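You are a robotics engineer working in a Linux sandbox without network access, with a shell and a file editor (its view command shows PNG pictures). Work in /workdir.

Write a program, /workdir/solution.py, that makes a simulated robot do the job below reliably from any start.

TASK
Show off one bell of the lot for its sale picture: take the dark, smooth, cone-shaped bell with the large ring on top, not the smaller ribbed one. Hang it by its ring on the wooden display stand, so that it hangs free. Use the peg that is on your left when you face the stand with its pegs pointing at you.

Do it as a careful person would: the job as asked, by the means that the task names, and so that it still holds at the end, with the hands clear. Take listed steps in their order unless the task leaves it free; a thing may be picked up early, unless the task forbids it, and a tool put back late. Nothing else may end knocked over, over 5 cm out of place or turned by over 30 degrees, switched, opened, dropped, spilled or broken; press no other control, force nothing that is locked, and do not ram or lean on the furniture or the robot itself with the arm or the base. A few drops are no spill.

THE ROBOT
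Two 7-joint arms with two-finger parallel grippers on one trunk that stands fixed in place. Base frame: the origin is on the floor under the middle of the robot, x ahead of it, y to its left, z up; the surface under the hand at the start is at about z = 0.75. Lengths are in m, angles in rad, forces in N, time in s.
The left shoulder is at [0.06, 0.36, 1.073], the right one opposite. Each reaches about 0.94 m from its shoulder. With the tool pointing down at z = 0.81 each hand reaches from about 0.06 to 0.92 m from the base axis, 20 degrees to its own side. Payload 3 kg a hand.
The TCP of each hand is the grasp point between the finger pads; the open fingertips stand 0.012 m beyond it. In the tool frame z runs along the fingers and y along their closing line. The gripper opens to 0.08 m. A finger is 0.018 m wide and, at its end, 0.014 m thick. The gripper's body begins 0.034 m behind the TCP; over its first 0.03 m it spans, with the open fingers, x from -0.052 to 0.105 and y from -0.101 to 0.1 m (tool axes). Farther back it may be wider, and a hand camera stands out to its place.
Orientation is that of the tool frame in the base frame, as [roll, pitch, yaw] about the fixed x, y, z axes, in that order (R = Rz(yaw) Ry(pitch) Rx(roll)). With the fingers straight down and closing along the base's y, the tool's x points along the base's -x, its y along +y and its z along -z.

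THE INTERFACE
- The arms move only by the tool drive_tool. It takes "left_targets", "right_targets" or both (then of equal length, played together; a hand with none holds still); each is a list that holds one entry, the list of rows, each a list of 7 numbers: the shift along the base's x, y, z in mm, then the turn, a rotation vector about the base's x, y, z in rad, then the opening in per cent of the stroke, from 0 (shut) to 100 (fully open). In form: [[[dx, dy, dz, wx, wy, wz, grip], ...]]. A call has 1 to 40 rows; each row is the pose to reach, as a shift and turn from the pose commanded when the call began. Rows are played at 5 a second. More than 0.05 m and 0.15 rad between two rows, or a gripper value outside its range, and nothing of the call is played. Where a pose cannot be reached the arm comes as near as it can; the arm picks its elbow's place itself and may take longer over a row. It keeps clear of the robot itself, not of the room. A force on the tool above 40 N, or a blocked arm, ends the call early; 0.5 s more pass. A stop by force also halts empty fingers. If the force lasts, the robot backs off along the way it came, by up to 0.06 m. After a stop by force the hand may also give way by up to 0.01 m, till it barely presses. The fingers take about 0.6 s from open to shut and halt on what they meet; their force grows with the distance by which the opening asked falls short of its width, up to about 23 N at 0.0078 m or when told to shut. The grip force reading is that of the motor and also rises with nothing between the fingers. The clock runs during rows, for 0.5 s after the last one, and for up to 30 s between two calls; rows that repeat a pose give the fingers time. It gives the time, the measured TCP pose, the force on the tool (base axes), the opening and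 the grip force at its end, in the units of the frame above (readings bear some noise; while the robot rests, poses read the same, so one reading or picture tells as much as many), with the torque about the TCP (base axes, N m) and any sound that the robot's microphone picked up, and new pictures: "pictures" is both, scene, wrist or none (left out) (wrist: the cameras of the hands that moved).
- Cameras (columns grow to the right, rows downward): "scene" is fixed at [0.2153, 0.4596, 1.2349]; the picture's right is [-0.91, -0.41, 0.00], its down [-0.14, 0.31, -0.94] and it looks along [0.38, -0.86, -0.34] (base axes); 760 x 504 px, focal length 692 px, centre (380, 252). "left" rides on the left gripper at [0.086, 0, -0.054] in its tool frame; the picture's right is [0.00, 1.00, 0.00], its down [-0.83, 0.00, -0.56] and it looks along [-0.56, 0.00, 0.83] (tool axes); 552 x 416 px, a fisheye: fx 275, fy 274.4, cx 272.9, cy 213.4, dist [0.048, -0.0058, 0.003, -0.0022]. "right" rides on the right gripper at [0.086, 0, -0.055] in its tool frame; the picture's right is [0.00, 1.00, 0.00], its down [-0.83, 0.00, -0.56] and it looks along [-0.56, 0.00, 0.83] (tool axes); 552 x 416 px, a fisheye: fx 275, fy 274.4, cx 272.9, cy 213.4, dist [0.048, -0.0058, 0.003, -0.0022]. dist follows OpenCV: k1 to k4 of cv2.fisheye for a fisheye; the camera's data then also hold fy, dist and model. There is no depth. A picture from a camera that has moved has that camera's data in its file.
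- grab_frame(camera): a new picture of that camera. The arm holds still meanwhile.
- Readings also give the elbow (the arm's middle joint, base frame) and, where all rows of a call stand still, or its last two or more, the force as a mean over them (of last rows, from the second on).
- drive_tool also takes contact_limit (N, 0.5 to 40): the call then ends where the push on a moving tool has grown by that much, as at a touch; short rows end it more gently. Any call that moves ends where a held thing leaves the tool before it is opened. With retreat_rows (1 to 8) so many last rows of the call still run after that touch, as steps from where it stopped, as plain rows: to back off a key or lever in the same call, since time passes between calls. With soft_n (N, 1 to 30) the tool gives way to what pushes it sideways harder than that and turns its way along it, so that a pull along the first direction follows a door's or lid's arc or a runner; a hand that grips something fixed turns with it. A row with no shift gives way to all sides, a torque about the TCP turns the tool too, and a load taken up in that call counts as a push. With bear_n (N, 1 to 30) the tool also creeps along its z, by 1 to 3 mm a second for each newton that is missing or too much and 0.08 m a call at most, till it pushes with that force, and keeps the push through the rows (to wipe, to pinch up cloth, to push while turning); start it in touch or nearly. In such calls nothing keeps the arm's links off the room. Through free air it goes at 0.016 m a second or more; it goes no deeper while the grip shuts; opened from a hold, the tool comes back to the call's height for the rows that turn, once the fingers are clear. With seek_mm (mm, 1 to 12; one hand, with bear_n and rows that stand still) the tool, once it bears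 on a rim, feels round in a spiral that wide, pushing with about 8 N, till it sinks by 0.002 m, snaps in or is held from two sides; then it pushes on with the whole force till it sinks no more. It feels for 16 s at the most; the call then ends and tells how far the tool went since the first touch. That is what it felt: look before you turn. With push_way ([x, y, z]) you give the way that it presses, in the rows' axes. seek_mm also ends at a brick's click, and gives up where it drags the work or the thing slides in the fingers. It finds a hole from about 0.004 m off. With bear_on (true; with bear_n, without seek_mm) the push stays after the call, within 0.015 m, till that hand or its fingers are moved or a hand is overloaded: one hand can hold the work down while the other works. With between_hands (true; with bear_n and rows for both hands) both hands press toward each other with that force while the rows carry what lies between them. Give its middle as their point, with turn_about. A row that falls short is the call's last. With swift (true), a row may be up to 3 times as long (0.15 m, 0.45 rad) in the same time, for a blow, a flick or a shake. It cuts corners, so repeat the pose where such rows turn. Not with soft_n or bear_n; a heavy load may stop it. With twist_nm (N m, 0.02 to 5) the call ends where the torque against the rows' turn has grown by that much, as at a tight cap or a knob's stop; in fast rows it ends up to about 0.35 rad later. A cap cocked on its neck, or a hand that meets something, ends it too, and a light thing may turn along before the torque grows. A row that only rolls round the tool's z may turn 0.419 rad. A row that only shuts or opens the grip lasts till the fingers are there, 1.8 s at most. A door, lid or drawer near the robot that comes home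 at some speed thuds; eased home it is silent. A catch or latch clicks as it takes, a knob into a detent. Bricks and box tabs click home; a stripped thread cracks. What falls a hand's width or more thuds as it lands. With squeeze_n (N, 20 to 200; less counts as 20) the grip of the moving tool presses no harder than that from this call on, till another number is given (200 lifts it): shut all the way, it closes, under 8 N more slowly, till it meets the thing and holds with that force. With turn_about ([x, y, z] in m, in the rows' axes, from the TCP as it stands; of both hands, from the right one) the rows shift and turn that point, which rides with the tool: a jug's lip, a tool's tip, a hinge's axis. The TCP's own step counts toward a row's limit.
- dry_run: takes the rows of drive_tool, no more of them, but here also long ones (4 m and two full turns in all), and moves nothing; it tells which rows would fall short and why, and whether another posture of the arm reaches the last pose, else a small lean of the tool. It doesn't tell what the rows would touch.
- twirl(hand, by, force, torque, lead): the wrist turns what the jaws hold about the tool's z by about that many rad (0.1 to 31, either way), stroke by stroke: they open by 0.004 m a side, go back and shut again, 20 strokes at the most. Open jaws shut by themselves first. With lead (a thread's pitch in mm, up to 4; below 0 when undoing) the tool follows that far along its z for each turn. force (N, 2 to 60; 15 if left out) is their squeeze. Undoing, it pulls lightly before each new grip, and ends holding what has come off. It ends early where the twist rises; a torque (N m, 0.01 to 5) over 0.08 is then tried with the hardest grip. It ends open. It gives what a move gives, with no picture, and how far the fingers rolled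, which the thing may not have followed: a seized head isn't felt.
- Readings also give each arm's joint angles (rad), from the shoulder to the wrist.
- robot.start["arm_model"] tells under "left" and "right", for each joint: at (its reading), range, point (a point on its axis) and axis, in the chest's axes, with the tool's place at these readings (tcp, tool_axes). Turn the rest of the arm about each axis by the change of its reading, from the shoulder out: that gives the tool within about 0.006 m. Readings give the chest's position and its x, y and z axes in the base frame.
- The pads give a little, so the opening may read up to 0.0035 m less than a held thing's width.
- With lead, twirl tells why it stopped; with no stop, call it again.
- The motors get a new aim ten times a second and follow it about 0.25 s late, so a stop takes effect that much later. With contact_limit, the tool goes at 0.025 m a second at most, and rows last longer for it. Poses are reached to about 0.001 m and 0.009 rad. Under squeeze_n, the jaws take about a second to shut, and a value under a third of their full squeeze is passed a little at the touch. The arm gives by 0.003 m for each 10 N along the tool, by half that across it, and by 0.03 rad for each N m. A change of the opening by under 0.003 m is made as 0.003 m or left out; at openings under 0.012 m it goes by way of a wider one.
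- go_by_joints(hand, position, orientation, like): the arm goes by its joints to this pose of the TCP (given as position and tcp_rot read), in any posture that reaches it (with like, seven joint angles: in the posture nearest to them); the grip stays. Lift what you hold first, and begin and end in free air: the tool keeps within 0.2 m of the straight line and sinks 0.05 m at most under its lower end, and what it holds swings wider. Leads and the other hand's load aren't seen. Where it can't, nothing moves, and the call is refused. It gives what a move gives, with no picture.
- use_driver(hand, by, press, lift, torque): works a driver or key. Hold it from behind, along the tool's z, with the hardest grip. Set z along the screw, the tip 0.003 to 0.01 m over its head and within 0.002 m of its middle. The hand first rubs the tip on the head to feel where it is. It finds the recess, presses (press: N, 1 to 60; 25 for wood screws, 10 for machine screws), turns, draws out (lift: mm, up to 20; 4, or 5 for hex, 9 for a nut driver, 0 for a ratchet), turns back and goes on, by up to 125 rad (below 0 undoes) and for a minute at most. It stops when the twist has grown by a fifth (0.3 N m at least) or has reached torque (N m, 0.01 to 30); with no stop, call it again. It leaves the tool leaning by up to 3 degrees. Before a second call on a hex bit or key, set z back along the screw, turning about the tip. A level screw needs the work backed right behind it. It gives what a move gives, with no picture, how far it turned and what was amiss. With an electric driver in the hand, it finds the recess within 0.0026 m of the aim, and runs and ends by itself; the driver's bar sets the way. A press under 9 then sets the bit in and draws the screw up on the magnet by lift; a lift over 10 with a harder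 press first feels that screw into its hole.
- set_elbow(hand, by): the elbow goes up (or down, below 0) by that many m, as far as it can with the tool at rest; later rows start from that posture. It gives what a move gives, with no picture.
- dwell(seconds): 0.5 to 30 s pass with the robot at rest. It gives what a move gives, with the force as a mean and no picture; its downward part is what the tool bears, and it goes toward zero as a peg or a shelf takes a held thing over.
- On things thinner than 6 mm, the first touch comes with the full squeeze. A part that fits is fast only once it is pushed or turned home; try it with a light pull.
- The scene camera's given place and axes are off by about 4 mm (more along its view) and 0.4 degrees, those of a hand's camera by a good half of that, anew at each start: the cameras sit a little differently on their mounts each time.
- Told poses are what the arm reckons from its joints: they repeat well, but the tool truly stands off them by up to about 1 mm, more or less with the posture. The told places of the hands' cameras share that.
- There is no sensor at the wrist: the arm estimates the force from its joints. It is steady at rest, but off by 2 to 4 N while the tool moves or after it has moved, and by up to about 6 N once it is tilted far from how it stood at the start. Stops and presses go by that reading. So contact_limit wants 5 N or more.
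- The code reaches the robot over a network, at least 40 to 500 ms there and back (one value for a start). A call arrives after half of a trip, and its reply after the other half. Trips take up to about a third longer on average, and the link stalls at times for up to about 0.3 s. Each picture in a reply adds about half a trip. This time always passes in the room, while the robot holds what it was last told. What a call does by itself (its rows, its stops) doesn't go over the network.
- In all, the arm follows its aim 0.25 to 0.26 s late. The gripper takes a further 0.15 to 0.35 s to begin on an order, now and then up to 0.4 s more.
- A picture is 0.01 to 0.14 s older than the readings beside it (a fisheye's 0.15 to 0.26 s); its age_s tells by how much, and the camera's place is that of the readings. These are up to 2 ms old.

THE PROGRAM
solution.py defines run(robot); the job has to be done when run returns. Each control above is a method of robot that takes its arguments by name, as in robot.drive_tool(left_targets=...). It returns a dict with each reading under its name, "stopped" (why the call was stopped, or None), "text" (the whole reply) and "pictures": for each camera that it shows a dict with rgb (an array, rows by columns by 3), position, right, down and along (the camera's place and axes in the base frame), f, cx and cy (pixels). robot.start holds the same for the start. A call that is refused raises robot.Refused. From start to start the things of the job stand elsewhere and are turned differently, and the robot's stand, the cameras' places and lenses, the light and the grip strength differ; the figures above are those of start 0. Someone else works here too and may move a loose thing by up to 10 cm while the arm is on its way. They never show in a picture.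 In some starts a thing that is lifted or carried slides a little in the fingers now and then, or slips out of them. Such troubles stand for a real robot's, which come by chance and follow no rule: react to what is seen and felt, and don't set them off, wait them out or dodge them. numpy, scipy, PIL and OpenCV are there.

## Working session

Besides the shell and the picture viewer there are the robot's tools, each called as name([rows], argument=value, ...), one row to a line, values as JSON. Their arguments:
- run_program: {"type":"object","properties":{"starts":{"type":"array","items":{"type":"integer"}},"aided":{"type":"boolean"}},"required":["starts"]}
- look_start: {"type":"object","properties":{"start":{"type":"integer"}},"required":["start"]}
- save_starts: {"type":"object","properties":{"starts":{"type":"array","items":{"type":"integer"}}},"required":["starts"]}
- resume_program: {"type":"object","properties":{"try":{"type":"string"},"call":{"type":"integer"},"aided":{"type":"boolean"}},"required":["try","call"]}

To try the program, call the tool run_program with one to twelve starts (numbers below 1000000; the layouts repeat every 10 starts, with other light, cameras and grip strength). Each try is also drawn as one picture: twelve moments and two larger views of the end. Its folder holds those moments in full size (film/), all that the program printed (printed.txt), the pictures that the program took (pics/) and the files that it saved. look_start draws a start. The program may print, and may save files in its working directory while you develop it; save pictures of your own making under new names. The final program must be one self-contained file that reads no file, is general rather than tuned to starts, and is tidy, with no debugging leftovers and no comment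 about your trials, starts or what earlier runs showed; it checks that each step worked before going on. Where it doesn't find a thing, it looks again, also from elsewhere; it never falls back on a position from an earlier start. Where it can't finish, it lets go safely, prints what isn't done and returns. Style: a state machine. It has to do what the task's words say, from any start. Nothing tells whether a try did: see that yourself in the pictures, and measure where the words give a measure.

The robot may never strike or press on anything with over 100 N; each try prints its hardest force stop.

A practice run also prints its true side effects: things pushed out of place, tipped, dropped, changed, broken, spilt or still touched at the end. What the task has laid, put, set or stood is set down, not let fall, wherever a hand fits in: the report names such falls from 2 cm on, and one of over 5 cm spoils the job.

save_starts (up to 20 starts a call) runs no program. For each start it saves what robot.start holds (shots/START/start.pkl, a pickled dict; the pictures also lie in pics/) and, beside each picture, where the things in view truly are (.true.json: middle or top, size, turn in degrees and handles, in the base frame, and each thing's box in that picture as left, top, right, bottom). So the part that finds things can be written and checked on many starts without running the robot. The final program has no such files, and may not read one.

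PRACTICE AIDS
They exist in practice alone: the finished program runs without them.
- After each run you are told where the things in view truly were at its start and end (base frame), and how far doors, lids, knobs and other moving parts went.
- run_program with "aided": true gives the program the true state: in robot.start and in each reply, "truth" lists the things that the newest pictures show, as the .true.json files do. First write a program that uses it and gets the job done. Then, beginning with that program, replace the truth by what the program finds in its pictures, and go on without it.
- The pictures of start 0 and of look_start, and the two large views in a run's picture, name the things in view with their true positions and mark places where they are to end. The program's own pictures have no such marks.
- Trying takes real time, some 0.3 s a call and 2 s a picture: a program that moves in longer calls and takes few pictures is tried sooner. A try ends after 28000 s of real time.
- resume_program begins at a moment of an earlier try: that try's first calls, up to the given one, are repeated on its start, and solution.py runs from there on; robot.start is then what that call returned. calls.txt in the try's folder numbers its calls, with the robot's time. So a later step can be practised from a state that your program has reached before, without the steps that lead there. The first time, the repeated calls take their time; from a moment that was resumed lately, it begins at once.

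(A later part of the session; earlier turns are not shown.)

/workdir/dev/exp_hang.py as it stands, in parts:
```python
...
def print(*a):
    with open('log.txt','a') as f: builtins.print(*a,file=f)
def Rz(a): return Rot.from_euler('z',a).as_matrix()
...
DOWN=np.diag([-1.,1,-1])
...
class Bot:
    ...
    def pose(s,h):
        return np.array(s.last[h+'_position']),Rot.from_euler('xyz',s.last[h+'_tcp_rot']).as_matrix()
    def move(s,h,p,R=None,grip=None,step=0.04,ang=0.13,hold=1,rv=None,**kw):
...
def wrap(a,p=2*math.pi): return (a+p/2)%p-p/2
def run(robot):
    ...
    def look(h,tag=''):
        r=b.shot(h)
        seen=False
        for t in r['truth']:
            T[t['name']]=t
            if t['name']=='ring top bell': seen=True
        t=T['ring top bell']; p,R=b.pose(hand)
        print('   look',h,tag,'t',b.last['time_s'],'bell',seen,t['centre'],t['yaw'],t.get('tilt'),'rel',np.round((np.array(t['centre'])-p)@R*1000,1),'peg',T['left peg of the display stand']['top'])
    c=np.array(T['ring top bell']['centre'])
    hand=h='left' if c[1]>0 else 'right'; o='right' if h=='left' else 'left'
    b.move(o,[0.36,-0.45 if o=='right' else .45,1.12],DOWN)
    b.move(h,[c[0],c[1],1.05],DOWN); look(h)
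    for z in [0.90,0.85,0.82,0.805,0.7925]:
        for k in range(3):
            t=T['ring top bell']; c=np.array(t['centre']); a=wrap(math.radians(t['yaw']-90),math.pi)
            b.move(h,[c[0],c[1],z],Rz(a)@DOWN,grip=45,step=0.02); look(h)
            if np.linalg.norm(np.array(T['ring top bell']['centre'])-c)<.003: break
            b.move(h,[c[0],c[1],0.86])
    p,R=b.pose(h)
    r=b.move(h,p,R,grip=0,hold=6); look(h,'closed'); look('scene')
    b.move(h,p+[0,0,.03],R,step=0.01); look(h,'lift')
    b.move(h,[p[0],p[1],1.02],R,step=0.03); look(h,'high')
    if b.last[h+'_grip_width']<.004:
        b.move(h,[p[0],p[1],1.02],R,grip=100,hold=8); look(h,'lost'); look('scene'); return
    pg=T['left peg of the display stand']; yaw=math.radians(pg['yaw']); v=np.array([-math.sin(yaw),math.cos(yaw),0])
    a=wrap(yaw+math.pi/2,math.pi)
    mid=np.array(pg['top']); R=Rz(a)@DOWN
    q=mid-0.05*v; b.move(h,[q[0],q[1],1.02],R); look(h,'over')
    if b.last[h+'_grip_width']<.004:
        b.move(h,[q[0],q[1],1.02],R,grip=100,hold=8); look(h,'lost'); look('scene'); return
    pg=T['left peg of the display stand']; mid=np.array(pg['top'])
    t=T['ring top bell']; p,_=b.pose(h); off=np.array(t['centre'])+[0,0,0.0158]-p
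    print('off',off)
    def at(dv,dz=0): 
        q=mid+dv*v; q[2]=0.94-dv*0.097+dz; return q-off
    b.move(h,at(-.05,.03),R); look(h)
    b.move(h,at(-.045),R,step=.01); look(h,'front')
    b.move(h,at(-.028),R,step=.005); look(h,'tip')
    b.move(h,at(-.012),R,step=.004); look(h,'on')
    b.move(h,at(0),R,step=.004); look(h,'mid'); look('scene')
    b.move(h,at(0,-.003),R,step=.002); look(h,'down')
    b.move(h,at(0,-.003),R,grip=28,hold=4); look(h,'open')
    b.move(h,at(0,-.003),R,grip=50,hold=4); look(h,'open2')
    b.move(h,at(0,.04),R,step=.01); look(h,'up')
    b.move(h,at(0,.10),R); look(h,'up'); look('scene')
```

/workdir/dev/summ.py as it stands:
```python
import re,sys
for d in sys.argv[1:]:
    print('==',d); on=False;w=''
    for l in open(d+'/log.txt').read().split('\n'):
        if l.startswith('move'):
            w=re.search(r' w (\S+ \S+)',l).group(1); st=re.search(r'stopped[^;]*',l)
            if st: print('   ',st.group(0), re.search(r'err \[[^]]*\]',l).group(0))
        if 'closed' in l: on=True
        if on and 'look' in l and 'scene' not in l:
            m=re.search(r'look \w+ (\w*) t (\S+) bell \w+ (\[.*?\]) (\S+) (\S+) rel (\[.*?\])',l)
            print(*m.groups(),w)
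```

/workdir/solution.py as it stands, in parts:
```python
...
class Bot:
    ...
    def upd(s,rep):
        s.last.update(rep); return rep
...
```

run_program(starts=[20,36,26], aided=true)

```text
start 20: the program ran to its end; ended at 33 s after 26 calls; force stops 0; side effects: ring bell is still touched; picture: runs/005_start20/film.png
truly, at the start (base frame, m): ring top bell middle [0.756, -0.051, 0.774], turned 89.0 degrees; left peg of the display stand top [0.464, -0.335, 0.939], turned 34.0 degrees; display stand middle [0.505, -0.306, 0.849], turned 34.0 degrees; tiny string bell middle [0.663, 0.054, 0.761], turned to 0.1 degrees (shut 0.0, open 360.0); tiny chain bell middle [0.675, -0.083, 0.756], turned to 0.0 degrees (shut 0.0, open 360.0); mini cow bell clip jaw middle [0.804, -0.099, 0.793], turned to -0.0 degrees (shut 0.0, open 32.0); small chain bell clapper middle [0.713, -0.184, 0.753], turned to 0.0 degrees (shut -26.0, open 26.0); mini cow bell clip middle [0.809, -0.098, 0.787], turned to -0.6 degrees (shut -55.0, open 55.0); small chain bell middle [0.726, -0.181, 0.756], turned to -0.2 degrees (shut 0.0, open 360.0); ribbed bell middle [0.805, -0.053, 0.766], turned -42.0 degrees; mini cow bell clip jaw middle [0.822, -0.136, 0.793], turned to -0.0 degrees (shut 0.0, open 32.0); mini cow bell middle [0.807, -0.099, 0.762], turned -81.0 degrees; mini cow bell clip middle [0.827, -0.135, 0.787], turned to -0.6 degrees (shut -55.0, open 55.0); small string bell middle [0.79, 0.115, 0.764], turned to -3.0 degrees (shut 0.0, open 360.0); postal scale tare button middle [0.544, -0.585, 0.769], slid to -0.0 (shut 0.0, open 0.002); totem pole bell middle [0.867, -0.001, 0.802], turned -69.0 degrees
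truly, at the end (base frame, m): ring top bell middle [0.492, -0.377, 0.994], turned -56.0 degrees; left peg of the display stand top [0.464, -0.335, 0.939], turned 34.0 degrees; display stand middle [0.505, -0.306, 0.849], turned 34.0 degrees; postal scale tare button middle [0.544, -0.585, 0.769], slid to -0.0 (shut 0.0, open 0.002); postal scale middle [0.63, -0.53, 0.759], turned -90.0 degrees; small chain bell clapper middle [0.713, -0.184, 0.753], turned to 0.0 degrees (shut -26.0, open 26.0); pen middle [0.565, -0.675, 0.755], turned -30.0 degrees; small chain bell middle [0.726, -0.181, 0.756], turned to -0.2 degrees (shut 0.0, open 360.0); makeup brush middle [0.79, -0.42, 0.766], turned -10.0 degrees; medium chain bell clapper middle [0.786, -0.205, 0.754], turned to 0.0 degrees (shut -25.0, open 25.0); tiny chain bell middle [0.675, -0.083, 0.756], turned to 0.0 degrees (shut 0.0, open 360.0); medium chain bell middle [0.8, -0.203, 0.757], turned to -1.3 degrees (shut 0.0, open 360.0); large poly bag middle [0.613, 0.394, 0.752]
truly, parts that move: tiny string bell turns from 0 (shut) to 360 (open) degrees: 0.1 at the start, 0.1 to 0.1 on the way, 0.1 at the end; tiny chain bell turns from 0 (shut) to 360 (open) degrees: 0 at the start, 0 to 0 on the way, 0 at the end; mini cow bell clip jaw turns from 0 (shut) to 32 (open) degrees: -0 at the start, -0 to -0 on the way, -0 at the end; small chain bell clapper turns from -26 (shut) to 26 (open) degrees: 0 at the start, 0 to 0 on the way, 0 at the end; mini cow bell clip turns from -55 (shut) to 55 (open) degrees: -0.6 at the start, -0.6 to -0.6 on the way, -0.6 at the end; small chain bell turns from 0 (shut) to 360 (open) degrees: -0.2 at the start, -0.2 to -0.2 on the way, -0.2 at the end; mini cow bell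 clip jaw turns from 0 (shut) to 32 (open) degrees: -0 at the start, -0 to -0 on the way, -0 at the end; mini cow bell clip turns from -55 (shut) to 55 (open) degrees: -0.6 at the start, -0.6 to -0.6 on the way, -0.6 at the end

start 36: the program ran to its end; ended at 33 s after 26 calls; force stops 0; side effects: ring bell is still touched; picture: runs/005_start36/film.png
truly, at the start (base frame, m): ring top bell middle [0.77, 0.202, 0.774], turned -93.0 degrees; left peg of the display stand top [0.429, -0.057, 0.939], turned -43.0 degrees; postal scale middle [0.58, -0.48, 0.759], turned -90.0 degrees; makeup brush middle [0.74, -0.37, 0.766], turned -10.0 degrees; small chain bell middle [0.676, -0.131, 0.756], turned to -0.2 degrees (shut 0.0, open 360.0); postal scale tare button middle [0.494, -0.535, 0.769], slid to -0.0 (shut 0.0, open 0.002); display stand middle [0.467, -0.09, 0.849], turned -43.0 degrees; bead chain middle [0.792, -0.227, 0.758], turned -90.0 degrees; medium chain bell middle [0.75, -0.153, 0.757], turned to -1.3 degrees (shut 0.0, open 360.0); large chain bell middle [0.783, -0.176, 0.759], turned to 0.3 degrees (shut 0.0, open 360.0); long white box lid middle [0.83, -0.48, 0.795], turned -87.0 degrees; mini cow bell clip jaw middle [0.772, -0.086, 0.793], turned to -0.0 degrees (shut 0.0, open 32.0); mini cow bell clip middle [0.777, -0.085, 0.787], turned to -0.6 degrees (shut -55.0, open 55.0); long white box middle [0.83, -0.48, 0.776], turned -87.0 degrees; brass turtle middle [0.583, 0.311, 0.757], turned -50.0 degrees; mini cow bell clip jaw middle [0.754, -0.049, 0.793], turned to -0.0 degrees (shut 0.0, open 32.0)
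truly, at the end (base frame, m): ring top bell middle [0.394, -0.094, 1.0], turned -134.0 degrees; left peg of the display stand top [0.429, -0.057, 0.939], turned -43.0 degrees; display stand middle [0.467, -0.09, 0.849], turned -43.0 degrees; tiny chain bell middle [0.625, -0.033, 0.756], turned to 0.0 degrees (shut 0.0, open 360.0); postal scale tare button middle [0.494, -0.535, 0.769], slid to -0.0 (shut 0.0, open 0.002); small chain bell middle [0.676, -0.131, 0.756], turned to -0.2 degrees (shut 0.0, open 360.0); tiny string bell middle [0.613, 0.104, 0.761], turned to 0.1 degrees (shut 0.0, open 360.0); postal scale middle [0.58, -0.48, 0.759], turned -90.0 degrees; mini cow bell clip jaw middle [0.754, -0.049, 0.793], turned to -0.0 degrees (shut 0.0, open 32.0); pen middle [0.515, -0.625, 0.755], turned -30.0 degrees; mini cow bell clip middle [0.759, -0.048, 0.787], turned to -0.6 degrees (shut -55.0, open 55.0); mini cow bell clip jaw middle [0.772, -0.086, 0.793], turned to -0.0 degrees (shut 0.0, open 32.0); medium chain bell middle [0.75, -0.153, 0.757], turned to -1.3 degrees (shut 0.0, open 360.0); mini cow bell middle [0.757, -0.049, 0.762], turned -81.0 degrees
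truly, parts that move: small chain bell turns from 0 (shut) to 360 (open) degrees: -0.2 at the start, -0.2 to -0.2 on the way, -0.2 at the end; postal scale tare button slides from 0 (shut) to 2 (open) mm: -0 at the start, -0 to -0 on the way, -0 at the end; medium chain bell turns from 0 (shut) to 360 (open) degrees: -1.3 at the start, -1.3 to -1.3 on the way, -1.3 at the end; large chain bell turns from 0 (shut) to 360 (open) degrees: 0.3 at the start, 0.3 to 0.3 on the way, 0.3 at the end; mini cow bell clip jaw turns from 0 (shut) to 32 (open) degrees: -0 at the start, -0 to -0 on the way, -0 at the end; mini cow bell clip turns from -55 (shut) to 55 (open) degrees: -0.6 at the start, -0.6 to -0.6 on the way, -0.6 at the end; mini cow bell clip jaw turns from 0 (shut) to 32 (open) degrees: -0 at the start, -0 to -0 on the way, -0 at the end; tiny string bell turns from 0 (shut) to 360 (open) degrees: 0.1 at the start, 0.1 to 0.1 on the way, 0.1 at the end

start 26: the program ran to its end; ended at 26 s after 26 calls; force stops 0; side effects: ring bell is still touched; picture: runs/005_start26/film.png
truly, at the start (base frame, m): ring top bell middle [0.77, 0.202, 0.774], turned -93.0 degrees; left peg of the display stand top [0.429, -0.057, 0.939], turned -43.0 degrees; display stand middle [0.467, -0.09, 0.849], turned -43.0 degrees; small chain bell middle [0.676, -0.131, 0.756], turned to -0.2 degrees (shut 0.0, open 360.0); tiny string bell middle [0.613, 0.104, 0.761], turned to 0.1 degrees (shut 0.0, open 360.0); tiny string bell clapper middle [0.6, 0.111, 0.755], turned to 0.1 degrees (shut -26.0, open 26.0); tiny chain bell middle [0.625, -0.033, 0.756], turned to 0.0 degrees (shut 0.0, open 360.0); brass turtle middle [0.583, 0.311, 0.757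], turned -50.0 degrees; mini cow bell clip jaw middle [0.772, -0.086, 0.793], turned to -0.0 degrees (shut 0.0, open 32.0); mini cow bell clip jaw middle [0.754, -0.049, 0.793], turned to -0.0 degrees (shut 0.0, open 32.0); medium chain bell middle [0.75, -0.153, 0.757], turned to -1.3 degrees (shut 0.0, open 360.0); mini cow bell clip middle [0.759, -0.048, 0.787], turned to -0.6 degrees (shut -55.0, open 55.0); large chain bell middle [0.783, -0.176, 0.759], turned to 0.3 degrees (shut 0.0, open 360.0); bead chain middle [0.792, -0.227, 0.758], turned -90.0 degrees; mini cow bell middle [0.775, -0.085, 0.762], turned -83.0 degrees; small string bell clapper middle [0.727, 0.171, 0.756], turned to -5.7 degrees (shut -28.0, open 28.0)
truly, at the end (base frame, m): ring top bell middle [0.395, -0.094, 0.995], turned -133.0 degrees; left peg of the display stand top [0.429, -0.057, 0.939], turned -43.0 degrees; display stand middle [0.467, -0.09, 0.849], turned -43.0 degrees; tiny chain bell middle [0.625, -0.033, 0.756], turned to 0.0 degrees (shut 0.0, open 360.0); postal scale tare button middle [0.494, -0.535, 0.769], slid to -0.0 (shut 0.0, open 0.002); small chain bell middle [0.676, -0.131, 0.756], turned to -0.2 degrees (shut 0.0, open 360.0); tiny string bell middle [0.613, 0.104, 0.761], turned to 0.1 degrees (shut 0.0, open 360.0); tiny string bell clapper middle [0.6, 0.111, 0.755], turned to 0.1 degrees (shut -26.0, open 26.0); postal scale middle [0.58, -0.48, 0.759], turned -90.0 degrees; mini cow bell clip jaw middle [0.754, -0.049, 0.793], turned to -0.0 degrees (shut 0.0, open 32.0); pen middle [0.515, -0.625, 0.755], turned -30.0 degrees; mini cow bell clip middle [0.759, -0.048, 0.787], turned to -0.6 degrees (shut -55.0, open 55.0); mini cow bell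 clip jaw middle [0.772, -0.086, 0.793], turned to -0.0 degrees (shut 0.0, open 32.0); medium chain bell middle [0.75, -0.153, 0.757], turned to -1.3 degrees (shut 0.0, open 360.0); mini cow bell middle [0.757, -0.049, 0.762], turned -81.0 degrees
truly, parts that move: small chain bell turns from 0 (shut) to 360 (open) degrees: -0.2 at the start, -0.2 to -0.2 on the way, -0.2 at the end; tiny string bell turns from 0 (shut) to 360 (open) degrees: 0.1 at the start, 0.1 to 0.1 on the way, 0.1 at the end; tiny string bell clapper turns from -26 (shut) to 26 (open) degrees: 0.1 at the start, 0.1 to 0.1 on the way, 0.1 at the end; tiny chain bell turns from 0 (shut) to 360 (open) degrees: 0 at the start, 0 to 0 on the way, 0 at the end; mini cow bell clip jaw turns from 0 (shut) to 32 (open) degrees: -0 at the start, -0 to -0 on the way, -0 at the end; mini cow bell clip jaw turns from 0 (shut) to 32 (open) degrees: -0 at the start, -0 to -0 on the way, -0 at the end; medium chain bell turns from 0 (shut) to 360 (open) degrees: -1.3 at the start, -1.3 to -1.3 on the way, -1.3 at the end; mini cow bell clip turns from -55 (shut) to 55 (open) degrees: -0.6 at the start, -0.6 to -0.6 on the way, -0.6 at the end
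```

```bash
cd /workdir; python3 dev/summ.py runs/005_*
```

```text
== runs/005_start20
closed 18.8 [0.756, -0.051, 0.774] 89.0 0 [-0.   0.4 18.5] 0.0044 26.4
lift 20.8 [0.757, -0.052, 0.804] 89.0 0 [ 0.7 -0.2 18.2] 0.0044 26.3
high 23.2 [0.756, -0.05, 1.002] 89.0 0 [-0.4  0.  18.5] 0.0044 26.2
over 28.2 [0.492, -0.377, 1.001] -57.0 0 [-0.5 -0.3 18.6] 0.0044 26.4
front 30.5 [0.592, -0.178, 1.001] -56.0 0 [-1.  -0.6 19. ] 0.0044 26.3
down 32.9 [0.492, -0.377, 0.994] -56.0 1 [-0.3  0.1 25.9] 0.0028 25.6
== runs/005_start26
closed 15.0 [0.77, 0.202, 0.774] -93.0 1 [-0.2 -0.  18.6] 0.0039 28.7
lift 16.5 [0.77, 0.202, 0.803] -96.0 0 [ 0.  -0.4 18.7] 0.0036 29.0
high 18.7 [0.771, 0.202, 1.001] -96.0 0 [-0.6 -0.6 18.9] 0.0036 29.1
over 21.9 [0.395, -0.094, 0.999] -133.0 0 [-0.5 -0.7 21.5] 0.0028 29.2
front 24.0 [0.496, 0.107, 0.995] -133.0 1 [-0.1 -0.5 24.9] 0.0027 28.9
down 26.1 [0.395, -0.095, 0.995] -133.0 1 [ 0.3 -0.9 25. ] 0.0027 28.6
== runs/005_start36
closed 18.6 [0.769, 0.202, 0.774] -93.0 0 [ 0.6 -0.  19.2] 0.0036 28.6
lift 20.9 [0.77, 0.202, 0.803] -93.0 0 [ 0.6  0.1 19.6] 0.0036 29.1
high 23.6 [0.768, 0.202, 1.001] -93.0 0 [ 0.7  0.3 19.3] 0.0036 28.8
over 27.3 [0.394, -0.095, 1.001] -133.0 0 [ 1.7 -0.  19.2] 0.0036 29.2
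front 29.9 [0.494, 0.106, 1.0] -133.0 0 [ 0.9  0.1 19.6] 0.0036 29.3
down 32.7 [0.394, -0.094, 1.0] -134.0 0 [ 0.3  0.3 19.9] 0.0036 29.0
```

```bash
cd /workdir; python3 - <<'EOF'
s=open('dev/exp_hang.py').read()
s=s[:s.index("    b.move(h,[c[0],c[1],1.05],DOWN); look(h)")]
s+='''    b.move(h,[c[0],c[1],1.05],DOWN); look(h)
    def bell(): return T['ring top bell']
    def grasp(kind,dz,dx=0):
        for z in [0.87,0.81,0.7895+dz]:
            for k in range(3):
                t=bell(); c=np.array(t['centre']); a=wrap(math.radians(t['yaw']-(90 if kind=='edge' else 0)),math.pi); R=Rz(a)@DOWN
                b.move(h,np.array([c[0],c[1],z])-dx*R[:,0],R,grip=35,step=0.02); look(h)
                if np.linalg.norm(np.array(bell()['centre'])-c)<.003: break
                b.move(h,[c[0],c[1],0.86])
        p,R=b.pose(h); b.move(h,p,R,grip=0,hold=6); look(h,'closed')
        print('GRASP',kind,dz,dx)
        return p,R
    def held(): return b.last[h+'_grip_width']>.0008
    def relz(): return b.pose(h)[0][2]-bell()['centre'][2]
    def put(xy,R):
        z=0.7742+relz(); p,_=b.pose(h); b.move(h,[xy[0],xy[1],p[2]],R); look(h,'pre'); 
        if held():
            z=0.7742+relz(); b.move(h,[xy[0],xy[1],z],R,step=.01)
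        b.move(h,b.pose(h)[0],R,grip=35,hold=4); b.move(h,[xy[0],xy[1],.87],R); look(h,'put')
    sg=1 if h=='left' else -1
    A=np.array([.42,.22]) if h=='left' else np.array([.42,-.05]); B=A+[.08,0.08]
    p,R=grasp('face',0.002)
    b.move(h,[p[0],p[1],.86],R); look(h,'lift')
    b.move(h,[A[0]+.1,A[1],.86],R); look(h,'carry')
    put(A,Rz(math.pi/2*sg)@DOWN)
    for kind,dz,dx in [('face',0.001,0.013),('edge',-0.002,0),('face',0.001,0.013),('edge',-0.002,0)]:
        if bell()['tilt']>20: break
        p,R=grasp(kind,dz,dx); z0=relz()
        for k in range(8):
            q=(A,B)[k%2]; b.move(h,[q[0],q[1],(.83,.90)[k%2]],R); look(h,'carry')
            if not held() or relz()-z0>.008: break
        if held(): put(A,R)
        else:
            b.move(h,[A[0],A[1],1.0],DOWN,grip=60,hold=8); look(h,'lost')
'''
open('solution.py','w').write(s)
s=open('dev/summ.py').read().replace("        if 'closed' in l","        if l.startswith('GRASP'): print(l)\n        if 'closed' in l").replace("print(*m.groups(),w)","if m.group(1): print(*m.groups(),w)")
open('dev/summ.py','w').write(s)
EOF
```

```text
(no output)
```

run_program(starts=[20,26,36], aided=true)

```text
start 20: the program ran to its end; ended at 95 s after 76 calls; force stops 0; side effects: none; picture: runs/006_start20/film.png
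truly, at the start (base frame, m): ring top bell middle [0.756, -0.051, 0.774], turned 89.0 degrees; left peg of the display stand top [0.464, -0.335, 0.939], turned 34.0 degrees; display stand middle [0.505, -0.306, 0.849], turned 34.0 degrees; tiny string bell middle [0.663, 0.054, 0.761], turned to 0.1 degrees (shut 0.0, open 360.0); tiny chain bell middle [0.675, -0.083, 0.756], turned to 0.0 degrees (shut 0.0, open 360.0); mini cow bell clip jaw middle [0.804, -0.099, 0.793], turned to -0.0 degrees (shut 0.0, open 32.0); small chain bell clapper middle [0.713, -0.184, 0.753], turned to 0.0 degrees (shut -26.0, open 26.0); mini cow bell clip middle [0.809, -0.098, 0.787], turned to -0.6 degrees (shut -55.0, open 55.0); small chain bell middle [0.726, -0.181, 0.756], turned to -0.2 degrees (shut 0.0, open 360.0); ribbed bell middle [0.805, -0.053, 0.766], turned -42.0 degrees; mini cow bell clip jaw middle [0.822, -0.136, 0.793], turned to -0.0 degrees (shut 0.0, open 32.0); mini cow bell middle [0.807, -0.099, 0.762], turned -81.0 degrees; mini cow bell clip middle [0.827, -0.135, 0.787], turned to -0.6 degrees (shut -55.0, open 55.0); small string bell middle [0.79, 0.115, 0.764], turned to -3.0 degrees (shut 0.0, open 360.0); postal scale tare button middle [0.544, -0.585, 0.769], slid to -0.0 (shut 0.0, open 0.002); totem pole bell middle [0.867, -0.001, 0.802], turned -69.0 degrees
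truly, at the end (base frame, m): ring top bell middle [0.478, -0.028, 0.758], turned -36.0 degrees; left peg of the display stand top [0.464, -0.335, 0.939], turned 34.0 degrees; display stand middle [0.505, -0.306, 0.849], turned 34.0 degrees; tiny chain bell middle [0.675, -0.083, 0.756], turned to 0.0 degrees (shut 0.0, open 360.0); tiny string bell middle [0.663, 0.054, 0.761], turned to 0.1 degrees (shut 0.0, open 360.0); small chain bell clapper middle [0.713, -0.184, 0.753], turned to 0.0 degrees (shut -26.0, open 26.0); small chain bell middle [0.726, -0.181, 0.756], turned to -0.2 degrees (shut 0.0, open 360.0); mini cow bell clip jaw middle [0.804, -0.099, 0.793], turned to -0.0 degrees (shut 0.0, open 32.0); mini cow bell clip middle [0.809, -0.098, 0.787], turned to -0.6 degrees (shut -55.0, open 55.0); brass turtle middle [0.633, 0.261, 0.757], turned -50.0 degrees; large poly bag middle [0.613, 0.394, 0.752]
truly, parts that move: tiny string bell turns from 0 (shut) to 360 (open) degrees: 0.1 at the start, 0.1 to 0.1 on the way, 0.1 at the end; tiny chain bell turns from 0 (shut) to 360 (open) degrees: 0 at the start, 0 to 0 on the way, 0 at the end; mini cow bell clip jaw turns from 0 (shut) to 32 (open) degrees: -0 at the start, -0 to -0 on the way, -0 at the end; small chain bell clapper turns from -26 (shut) to 26 (open) degrees: 0 at the start, 0 to 0 on the way, 0 at the end; mini cow bell clip turns from -55 (shut) to 55 (open) degrees: -0.6 at the start, -0.6 to -0.6 on the way, -0.6 at the end; small chain bell turns from 0 (shut) to 360 (open) degrees: -0.2 at the start, -0.2 to -0.2 on the way, -0.2 at the end; mini cow bell clip jaw turns from 0 (shut) to 32 (open) degrees: -0 at the start, -0 to -0 on the way, -0 at the end; mini cow bell clip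 turns from -55 (shut) to 55 (open) degrees: -0.6 at the start, -0.6 to -0.6 on the way, -0.6 at the end

start 26: the program ran to its end; ended at 21 s after 20 calls; force stops 0; side effects: none; picture: runs/006_start26/film.png
truly, at the start (base frame, m): ring top bell middle [0.77, 0.202, 0.774], turned -93.0 degrees; left peg of the display stand top [0.429, -0.057, 0.939], turned -43.0 degrees; display stand middle [0.467, -0.09, 0.849], turned -43.0 degrees; small chain bell middle [0.676, -0.131, 0.756], turned to -0.2 degrees (shut 0.0, open 360.0); tiny string bell middle [0.613, 0.104, 0.761], turned to 0.1 degrees (shut 0.0, open 360.0); tiny string bell clapper middle [0.6, 0.111, 0.755], turned to 0.1 degrees (shut -26.0, open 26.0); tiny chain bell middle [0.625, -0.033, 0.756], turned to 0.0 degrees (shut 0.0, open 360.0); brass turtle middle [0.583, 0.311, 0.757], turned -50.0 degrees; mini cow bell clip jaw middle [0.772, -0.086, 0.793], turned to -0.0 degrees (shut 0.0, open 32.0); mini cow bell clip jaw middle [0.754, -0.049, 0.793], turned to -0.0 degrees (shut 0.0, open 32.0); medium chain bell middle [0.75, -0.153, 0.757], turned to -1.3 degrees (shut 0.0, open 360.0); mini cow bell clip middle [0.759, -0.048, 0.787], turned to -0.6 degrees (shut -55.0, open 55.0); large chain bell middle [0.783, -0.176, 0.759], turned to 0.3 degrees (shut 0.0, open 360.0); bead chain middle [0.792, -0.227, 0.758], turned -90.0 degrees; mini cow bell middle [0.775, -0.085, 0.762], turned -83.0 degrees; small string bell clapper middle [0.727, 0.171, 0.756], turned to -5.7 degrees (shut -28.0, open 28.0)
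truly, at the end (base frame, m): ring top bell middle [0.555, 0.214, 0.758], turned -89.0 degrees; left peg of the display stand top [0.429, -0.057, 0.939], turned -43.0 degrees; brass turtle middle [0.583, 0.311, 0.757], turned -50.0 degrees; tiny string bell clapper middle [0.6, 0.111, 0.755], turned to 0.1 degrees (shut -26.0, open 26.0); tiny string bell middle [0.613, 0.104, 0.761], turned to 0.1 degrees (shut 0.0, open 360.0); large poly bag middle [0.563, 0.444, 0.752]; display stand middle [0.467, -0.09, 0.849], turned -43.0 degrees; small string bell clapper middle [0.727, 0.171, 0.756], turned to -5.7 degrees (shut -28.0, open 28.0); small string bell middle [0.74, 0.165, 0.764], turned to -3.0 degrees (shut 0.0, open 360.0); tiny chain bell middle [0.625, -0.033, 0.756], turned to 0.0 degrees (shut 0.0, open 360.0); iron frog figurine middle [0.698, 0.44, 0.767], turned -120.0 degrees; postal scale tare button middle [0.494, -0.535, 0.769], slid to -0.0 (shut 0.0, open 0.002); ribbed bell middle [0.755, -0.003, 0.766], turned -42.0 degrees; postal scale middle [0.58, -0.48, 0.759], turned -90.0 degrees; pen middle [0.515, -0.625, 0.755], turned -30.0 degrees; brass fish middle [0.569, 0.612, 0.757], turned -70.0 degrees
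truly, parts that move: small chain bell turns from 0 (shut) to 360 (open) degrees: -0.2 at the start, -0.2 to -0.2 on the way, -0.2 at the end; tiny string bell turns from 0 (shut) to 360 (open) degrees: 0.1 at the start, 0.1 to 0.1 on the way, 0.1 at the end; tiny string bell clapper turns from -26 (shut) to 26 (open) degrees: 0.1 at the start, 0.1 to 0.1 on the way, 0.1 at the end; tiny chain bell turns from 0 (shut) to 360 (open) degrees: 0 at the start, 0 to 0 on the way, 0 at the end; mini cow bell clip jaw turns from 0 (shut) to 32 (open) degrees: -0 at the start, -0 to -0 on the way, -0 at the end; mini cow bell clip jaw turns from 0 (shut) to 32 (open) degrees: -0 at the start, -0 to -0 on the way, -0 at the end; medium chain bell turns from 0 (shut) to 360 (open) degrees: -1.3 at the start, -1.3 to -1.3 on the way, -1.3 at the end; mini cow bell clip turns from -55 (shut) to 55 (open) degrees: -0.6 at the start, -0.6 to -0.6 on the way, -0.6 at the end

start 36: the program ran to its end; ended at 54 s after 43 calls; force stops 0; side effects: none; picture: runs/006_start36/film.png
truly, at the start (base frame, m): ring top bell middle [0.77, 0.202, 0.774], turned -93.0 degrees; left peg of the display stand top [0.429, -0.057, 0.939], turned -43.0 degrees; postal scale middle [0.58, -0.48, 0.759], turned -90.0 degrees; makeup brush middle [0.74, -0.37, 0.766], turned -10.0 degrees; small chain bell middle [0.676, -0.131, 0.756], turned to -0.2 degrees (shut 0.0, open 360.0); postal scale tare button middle [0.494, -0.535, 0.769], slid to -0.0 (shut 0.0, open 0.002); display stand middle [0.467, -0.09, 0.849], turned -43.0 degrees; bead chain middle [0.792, -0.227, 0.758], turned -90.0 degrees; medium chain bell middle [0.75, -0.153, 0.757], turned to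 -1.3 degrees (shut 0.0, open 360.0); large chain bell middle [0.783, -0.176, 0.759], turned to 0.3 degrees (shut 0.0, open 360.0); long white box lid middle [0.83, -0.48, 0.795], turned -87.0 degrees; mini cow bell clip jaw middle [0.772, -0.086, 0.793], turned to -0.0 degrees (shut 0.0, open 32.0); mini cow bell clip middle [0.777, -0.085, 0.787], turned to -0.6 degrees (shut -55.0, open 55.0); long white box middle [0.83, -0.48, 0.776], turned -87.0 degrees; brass turtle middle [0.583, 0.311, 0.757], turned -50.0 degrees; mini cow bell clip jaw middle [0.754, -0.049, 0.793], turned to -0.0 degrees (shut 0.0, open 32.0)
truly, at the end (base frame, m): ring top bell middle [0.529, 0.411, 0.76], turned 11.0 degrees; left peg of the display stand top [0.429, -0.057, 0.939], turned -43.0 degrees; brass turtle middle [0.583, 0.311, 0.757], turned -50.0 degrees; tiny string bell middle [0.613, 0.104, 0.761], turned to 0.1 degrees (shut 0.0, open 360.0); display stand middle [0.467, -0.09, 0.849], turned -43.0 degrees; large poly bag middle [0.564, 0.46, 0.751]; postal scale tare button middle [0.494, -0.535, 0.769], slid to -0.0 (shut 0.0, open 0.002); small string bell middle [0.74, 0.165, 0.764], turned to -3.0 degrees (shut 0.0, open 360.0); tiny chain bell middle [0.625, -0.033, 0.756], turned to 0.0 degrees (shut 0.0, open 360.0); postal scale middle [0.58, -0.48, 0.759], turned -90.0 degrees; iron frog figurine middle [0.698, 0.44, 0.767], turned -120.0 degrees; pen middle [0.515, -0.625, 0.755], turned -30.0 degrees; ball can lid middle [0.729, 0.535, 0.957], turned -55.0 degrees; tennis ball middle [0.73, 0.533, 0.918], turned -90.0 degrees
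truly, parts that move: small chain bell turns from 0 (shut) to 360 (open) degrees: -0.2 at the start, -0.2 to -0.2 on the way, -0.2 at the end; postal scale tare button slides from 0 (shut) to 2 (open) mm: -0 at the start, -0 to -0 on the way, -0 at the end; medium chain bell turns from 0 (shut) to 360 (open) degrees: -1.3 at the start, -1.3 to -1.3 on the way, -1.3 at the end; large chain bell turns from 0 (shut) to 360 (open) degrees: 0.3 at the start, 0.3 to 0.3 on the way, 0.3 at the end; mini cow bell clip jaw turns from 0 (shut) to 32 (open) degrees: -0 at the start, -0 to -0 on the way, -0 at the end; mini cow bell clip turns from -55 (shut) to 55 (open) degrees: -0.6 at the start, -0.6 to -0.6 on the way, -0.6 at the end; mini cow bell clip jaw turns from 0 (shut) to 32 (open) degrees: -0 at the start, -0 to -0 on the way, -0 at the end; tiny string bell turns from 0 (shut) to 360 (open) degrees: 0.1 at the start, 0.1 to 0.1 on the way, 0.1 at the end
```

```bash
cd /workdir; python3 dev/summ.py runs/006_* | sed -E 's/\[0\.[0-9]+, -?0\.[0-9]+, /[/' | grep -v "^pre"
```

```text
== runs/006_start20
closed 16.2 [0.774] 89.0 0 [ 0.2  0.2 17.1] 0.0053 26.5
GRASP face 0.002 0
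    stopped in row 3 (right hand): the held thing left the tool err [-0.1 -0.5 -0.8]
lift 17.5 [0.774] 89.0 0 [-0.3 -1.  85.2] 0.0 18.2
carry 19.7 [0.774] 89.0 0 [  -4.1 -237.8   86. ] 0.0 18.1
put 28.8 [0.774] 89.0 0 [ -1.1 336.4  96.3] 0.0281 0.0
closed 40.4 [0.774] 88.0 0 [12.9 -0.3 16.2] 0.0025 25.6
GRASP face 0.001 0.013
carry 43.3 [0.814] 88.0 1 [13.2 -0.5 16.1] 0.0025 26.1
    stopped in row 5 (right hand): the held thing left the tool err [ 0.2  0.1 -0.3]
carry 45.0 [0.776] 77.0 13 [ 64.  -30.2 123.4] 0.0 20.0
lost 49.8 [0.774] -139.0 0 [-107.3   14.6  225.6] 0.0476 0.1
closed 58.6 [0.774] -139.0 0 [-0.  -0.2 13.6] 0.0138 26.2
GRASP edge -0.002 0
carry 60.2 [0.816] -145.0 0 [-0.1  0.1 14.2] 0.0138 25.7
carry 62.1 [0.885] -145.0 0 [ 0.1  0.  14.6] 0.0138 26.4
carry 63.9 [0.816] -145.0 0 [-0.  -0.5 14.1] 0.0138 26.2
carry 65.7 [0.886] -145.0 0 [ 0.4  0.1 14. ] 0.0138 26.2
carry 67.5 [0.816] -145.0 0 [-0.1 -0.8 14.1] 0.0138 25.7
carry 69.3 [0.885] -145.0 0 [-0.3 -0.2 14.5] 0.0138 25.8
carry 71.1 [0.816] -145.0 0 [-0.5 -0.4 14.7] 0.0138 25.5
carry 73.0 [0.885] -145.0 0 [ 0.3 -0.5 14.3] 0.0138 26.2
put 81.0 [0.774] -145.0 0 [-0.9 -0.7 95.8] 0.0276 0.0
closed 90.1 [0.774] -145.0 0 [12.3 -0.1 16.5] 0.0025 25.8
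GRASP face 0.001 0.013
    stopped in row 3 (right hand): the held thing left the tool err [0.4 0.6 0. ]
carry 91.6 [0.76] -34.0 103 [-56.5  -8.6  70.3] 0.0 20.2
lost 95.0 [0.758] -36.0 107 [-57.9  23.2 242. ] 0.0478 0.1
== runs/006_start26
closed 13.3 [0.774] -93.0 0 [-0.  -0.3 17.7] 0.0042 29.0
GRASP face 0.002 0
lift 14.5 [0.841] -93.0 0 [ 0.4 -0.3 18.5] 0.0042 28.9
    stopped in row 6 (left hand): the held thing left the tool err [41.4 -2.9  0.3]
carry 16.4 [0.758] -89.0 107 [  4.1   5.6 102.3] 0.0 20.8
put 20.6 [0.758] -89.0 107 [   6.6 -134.5  113.2] 0.028 0.0
== runs/006_start36
closed 15.1 [0.774] -93.0 0 [ 0.1  0.3 18.5] 0.0039 29.0
GRASP face 0.002 0
lift 16.9 [0.84] -93.0 0 [ 0.5  0.6 19.1] 0.0039 28.9
carry 19.6 [0.84] -96.0 0 [ 0.  -0.5 20.2] 0.0036 29.2
put 27.4 [0.774] -93.0 0 [ 0.7 -1.6 96.1] 0.0276 0.1
closed 35.7 [0.774] -93.0 0 [12.6 -0.2 16.4] 0.0024 28.8
GRASP face 0.001 0.013
carry 37.6 [0.814] -93.0 0 [12.4  0.2 16.5] 0.0024 29.0
carry 39.7 [0.883] -93.0 0 [13.5  0.7 17.1] 0.0024 29.4
carry 41.9 [0.813] -93.0 0 [13.1  0.5 16.9] 0.0024 29.4
carry 44.0 [0.883] -93.0 0 [13.7  0.8 16.9] 0.0024 28.8
carry 46.2 [0.813] -93.0 0 [12.5  0.5 16.9] 0.0024 28.9
    stopped in row 5 (left hand): the held thing left the tool err [0.8 0.5 0.6]
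carry 48.1 [0.761] 10.0 105 [-113.4  -23.3  139.2] 0.0 22.7
lost 53.2 [0.76] 11.0 105 [-108.3  191.6  239.9] 0.0483 0.1
```

```bash
cd /workdir; python3 - <<'EOF'
s=open('solution.py').read()
s=s[:s.index("    sg=1 if h=='left' else -1")]
s=s.replace("for z in [0.87,0.81,0.7895+dz]:","for z in ([0.87,0.81,0.7895+dz] if first else [0.82,0.7895+dz]):").replace("def grasp(kind,dz,dx=0):","def grasp(kind,dz,dx=0,first=False):")
s+='''    A=np.array([.47,.18]) if h=='left' else np.array([.50,-.02]); B=A+[.0,0.12]
    def rel():
        p,R=b.pose(h); return np.round((np.array(bell()['centre'])-p)@R*1000).astype(int)
    def st(): return f"{rel()[0]},{rel()[2]}/{b.last[h+'_grip_width']*1000:.1f}" if held() else 'LOST'
    p,R=grasp('edge',-0.002,first=True)
    b.move(h,[p[0],p[1],.83],R,step=.01); look(h,'lift'); out=[st()]
    if held(): b.move(h,[A[0],A[1],.83],R,step=.015); look(h,'carry'); out.append(st())
    print('SUM first',*out)
    if held(): put(A,R)
    else: b.move(h,b.pose(h)[0]+[0,0,.1],grip=60,hold=8); look(h,'lost')
    for kind,dz,dx in [('edge',-0.002,0),('face',0.001,0.013),('face',0.006,0)]*2:
        if bell()['tilt']>20: print('SUM lying'); break
        p,R=grasp(kind,dz,dx); out=[st()]; z=p[2]+.022
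        for seg in 'U D D S S F F F F F F'.split():
            q=b.pose(h)[0]; q=A if np.linalg.norm(q[:2]-A)>.05 else B
            if seg=='U': b.move(h,[p[0],p[1],z],R,step=.005)
            elif seg=='D': b.upd(robot.dwell(seconds=8))
            else: b.move(h,[q[0],q[1],z],R,step=.006 if seg=='S' else .04)
            look(h,seg); out.append(seg+':'+st())
            if not held(): break
        print('SUM',kind,dz,dx,*out)
        if held(): put(A,R)
        else:
            b.move(h,b.pose(h)[0]+[0,0,.12],grip=60,hold=8); look(h,'lost')
'''
open('solution.py','w').write(s)
EOF
```

```text
(no output)
```

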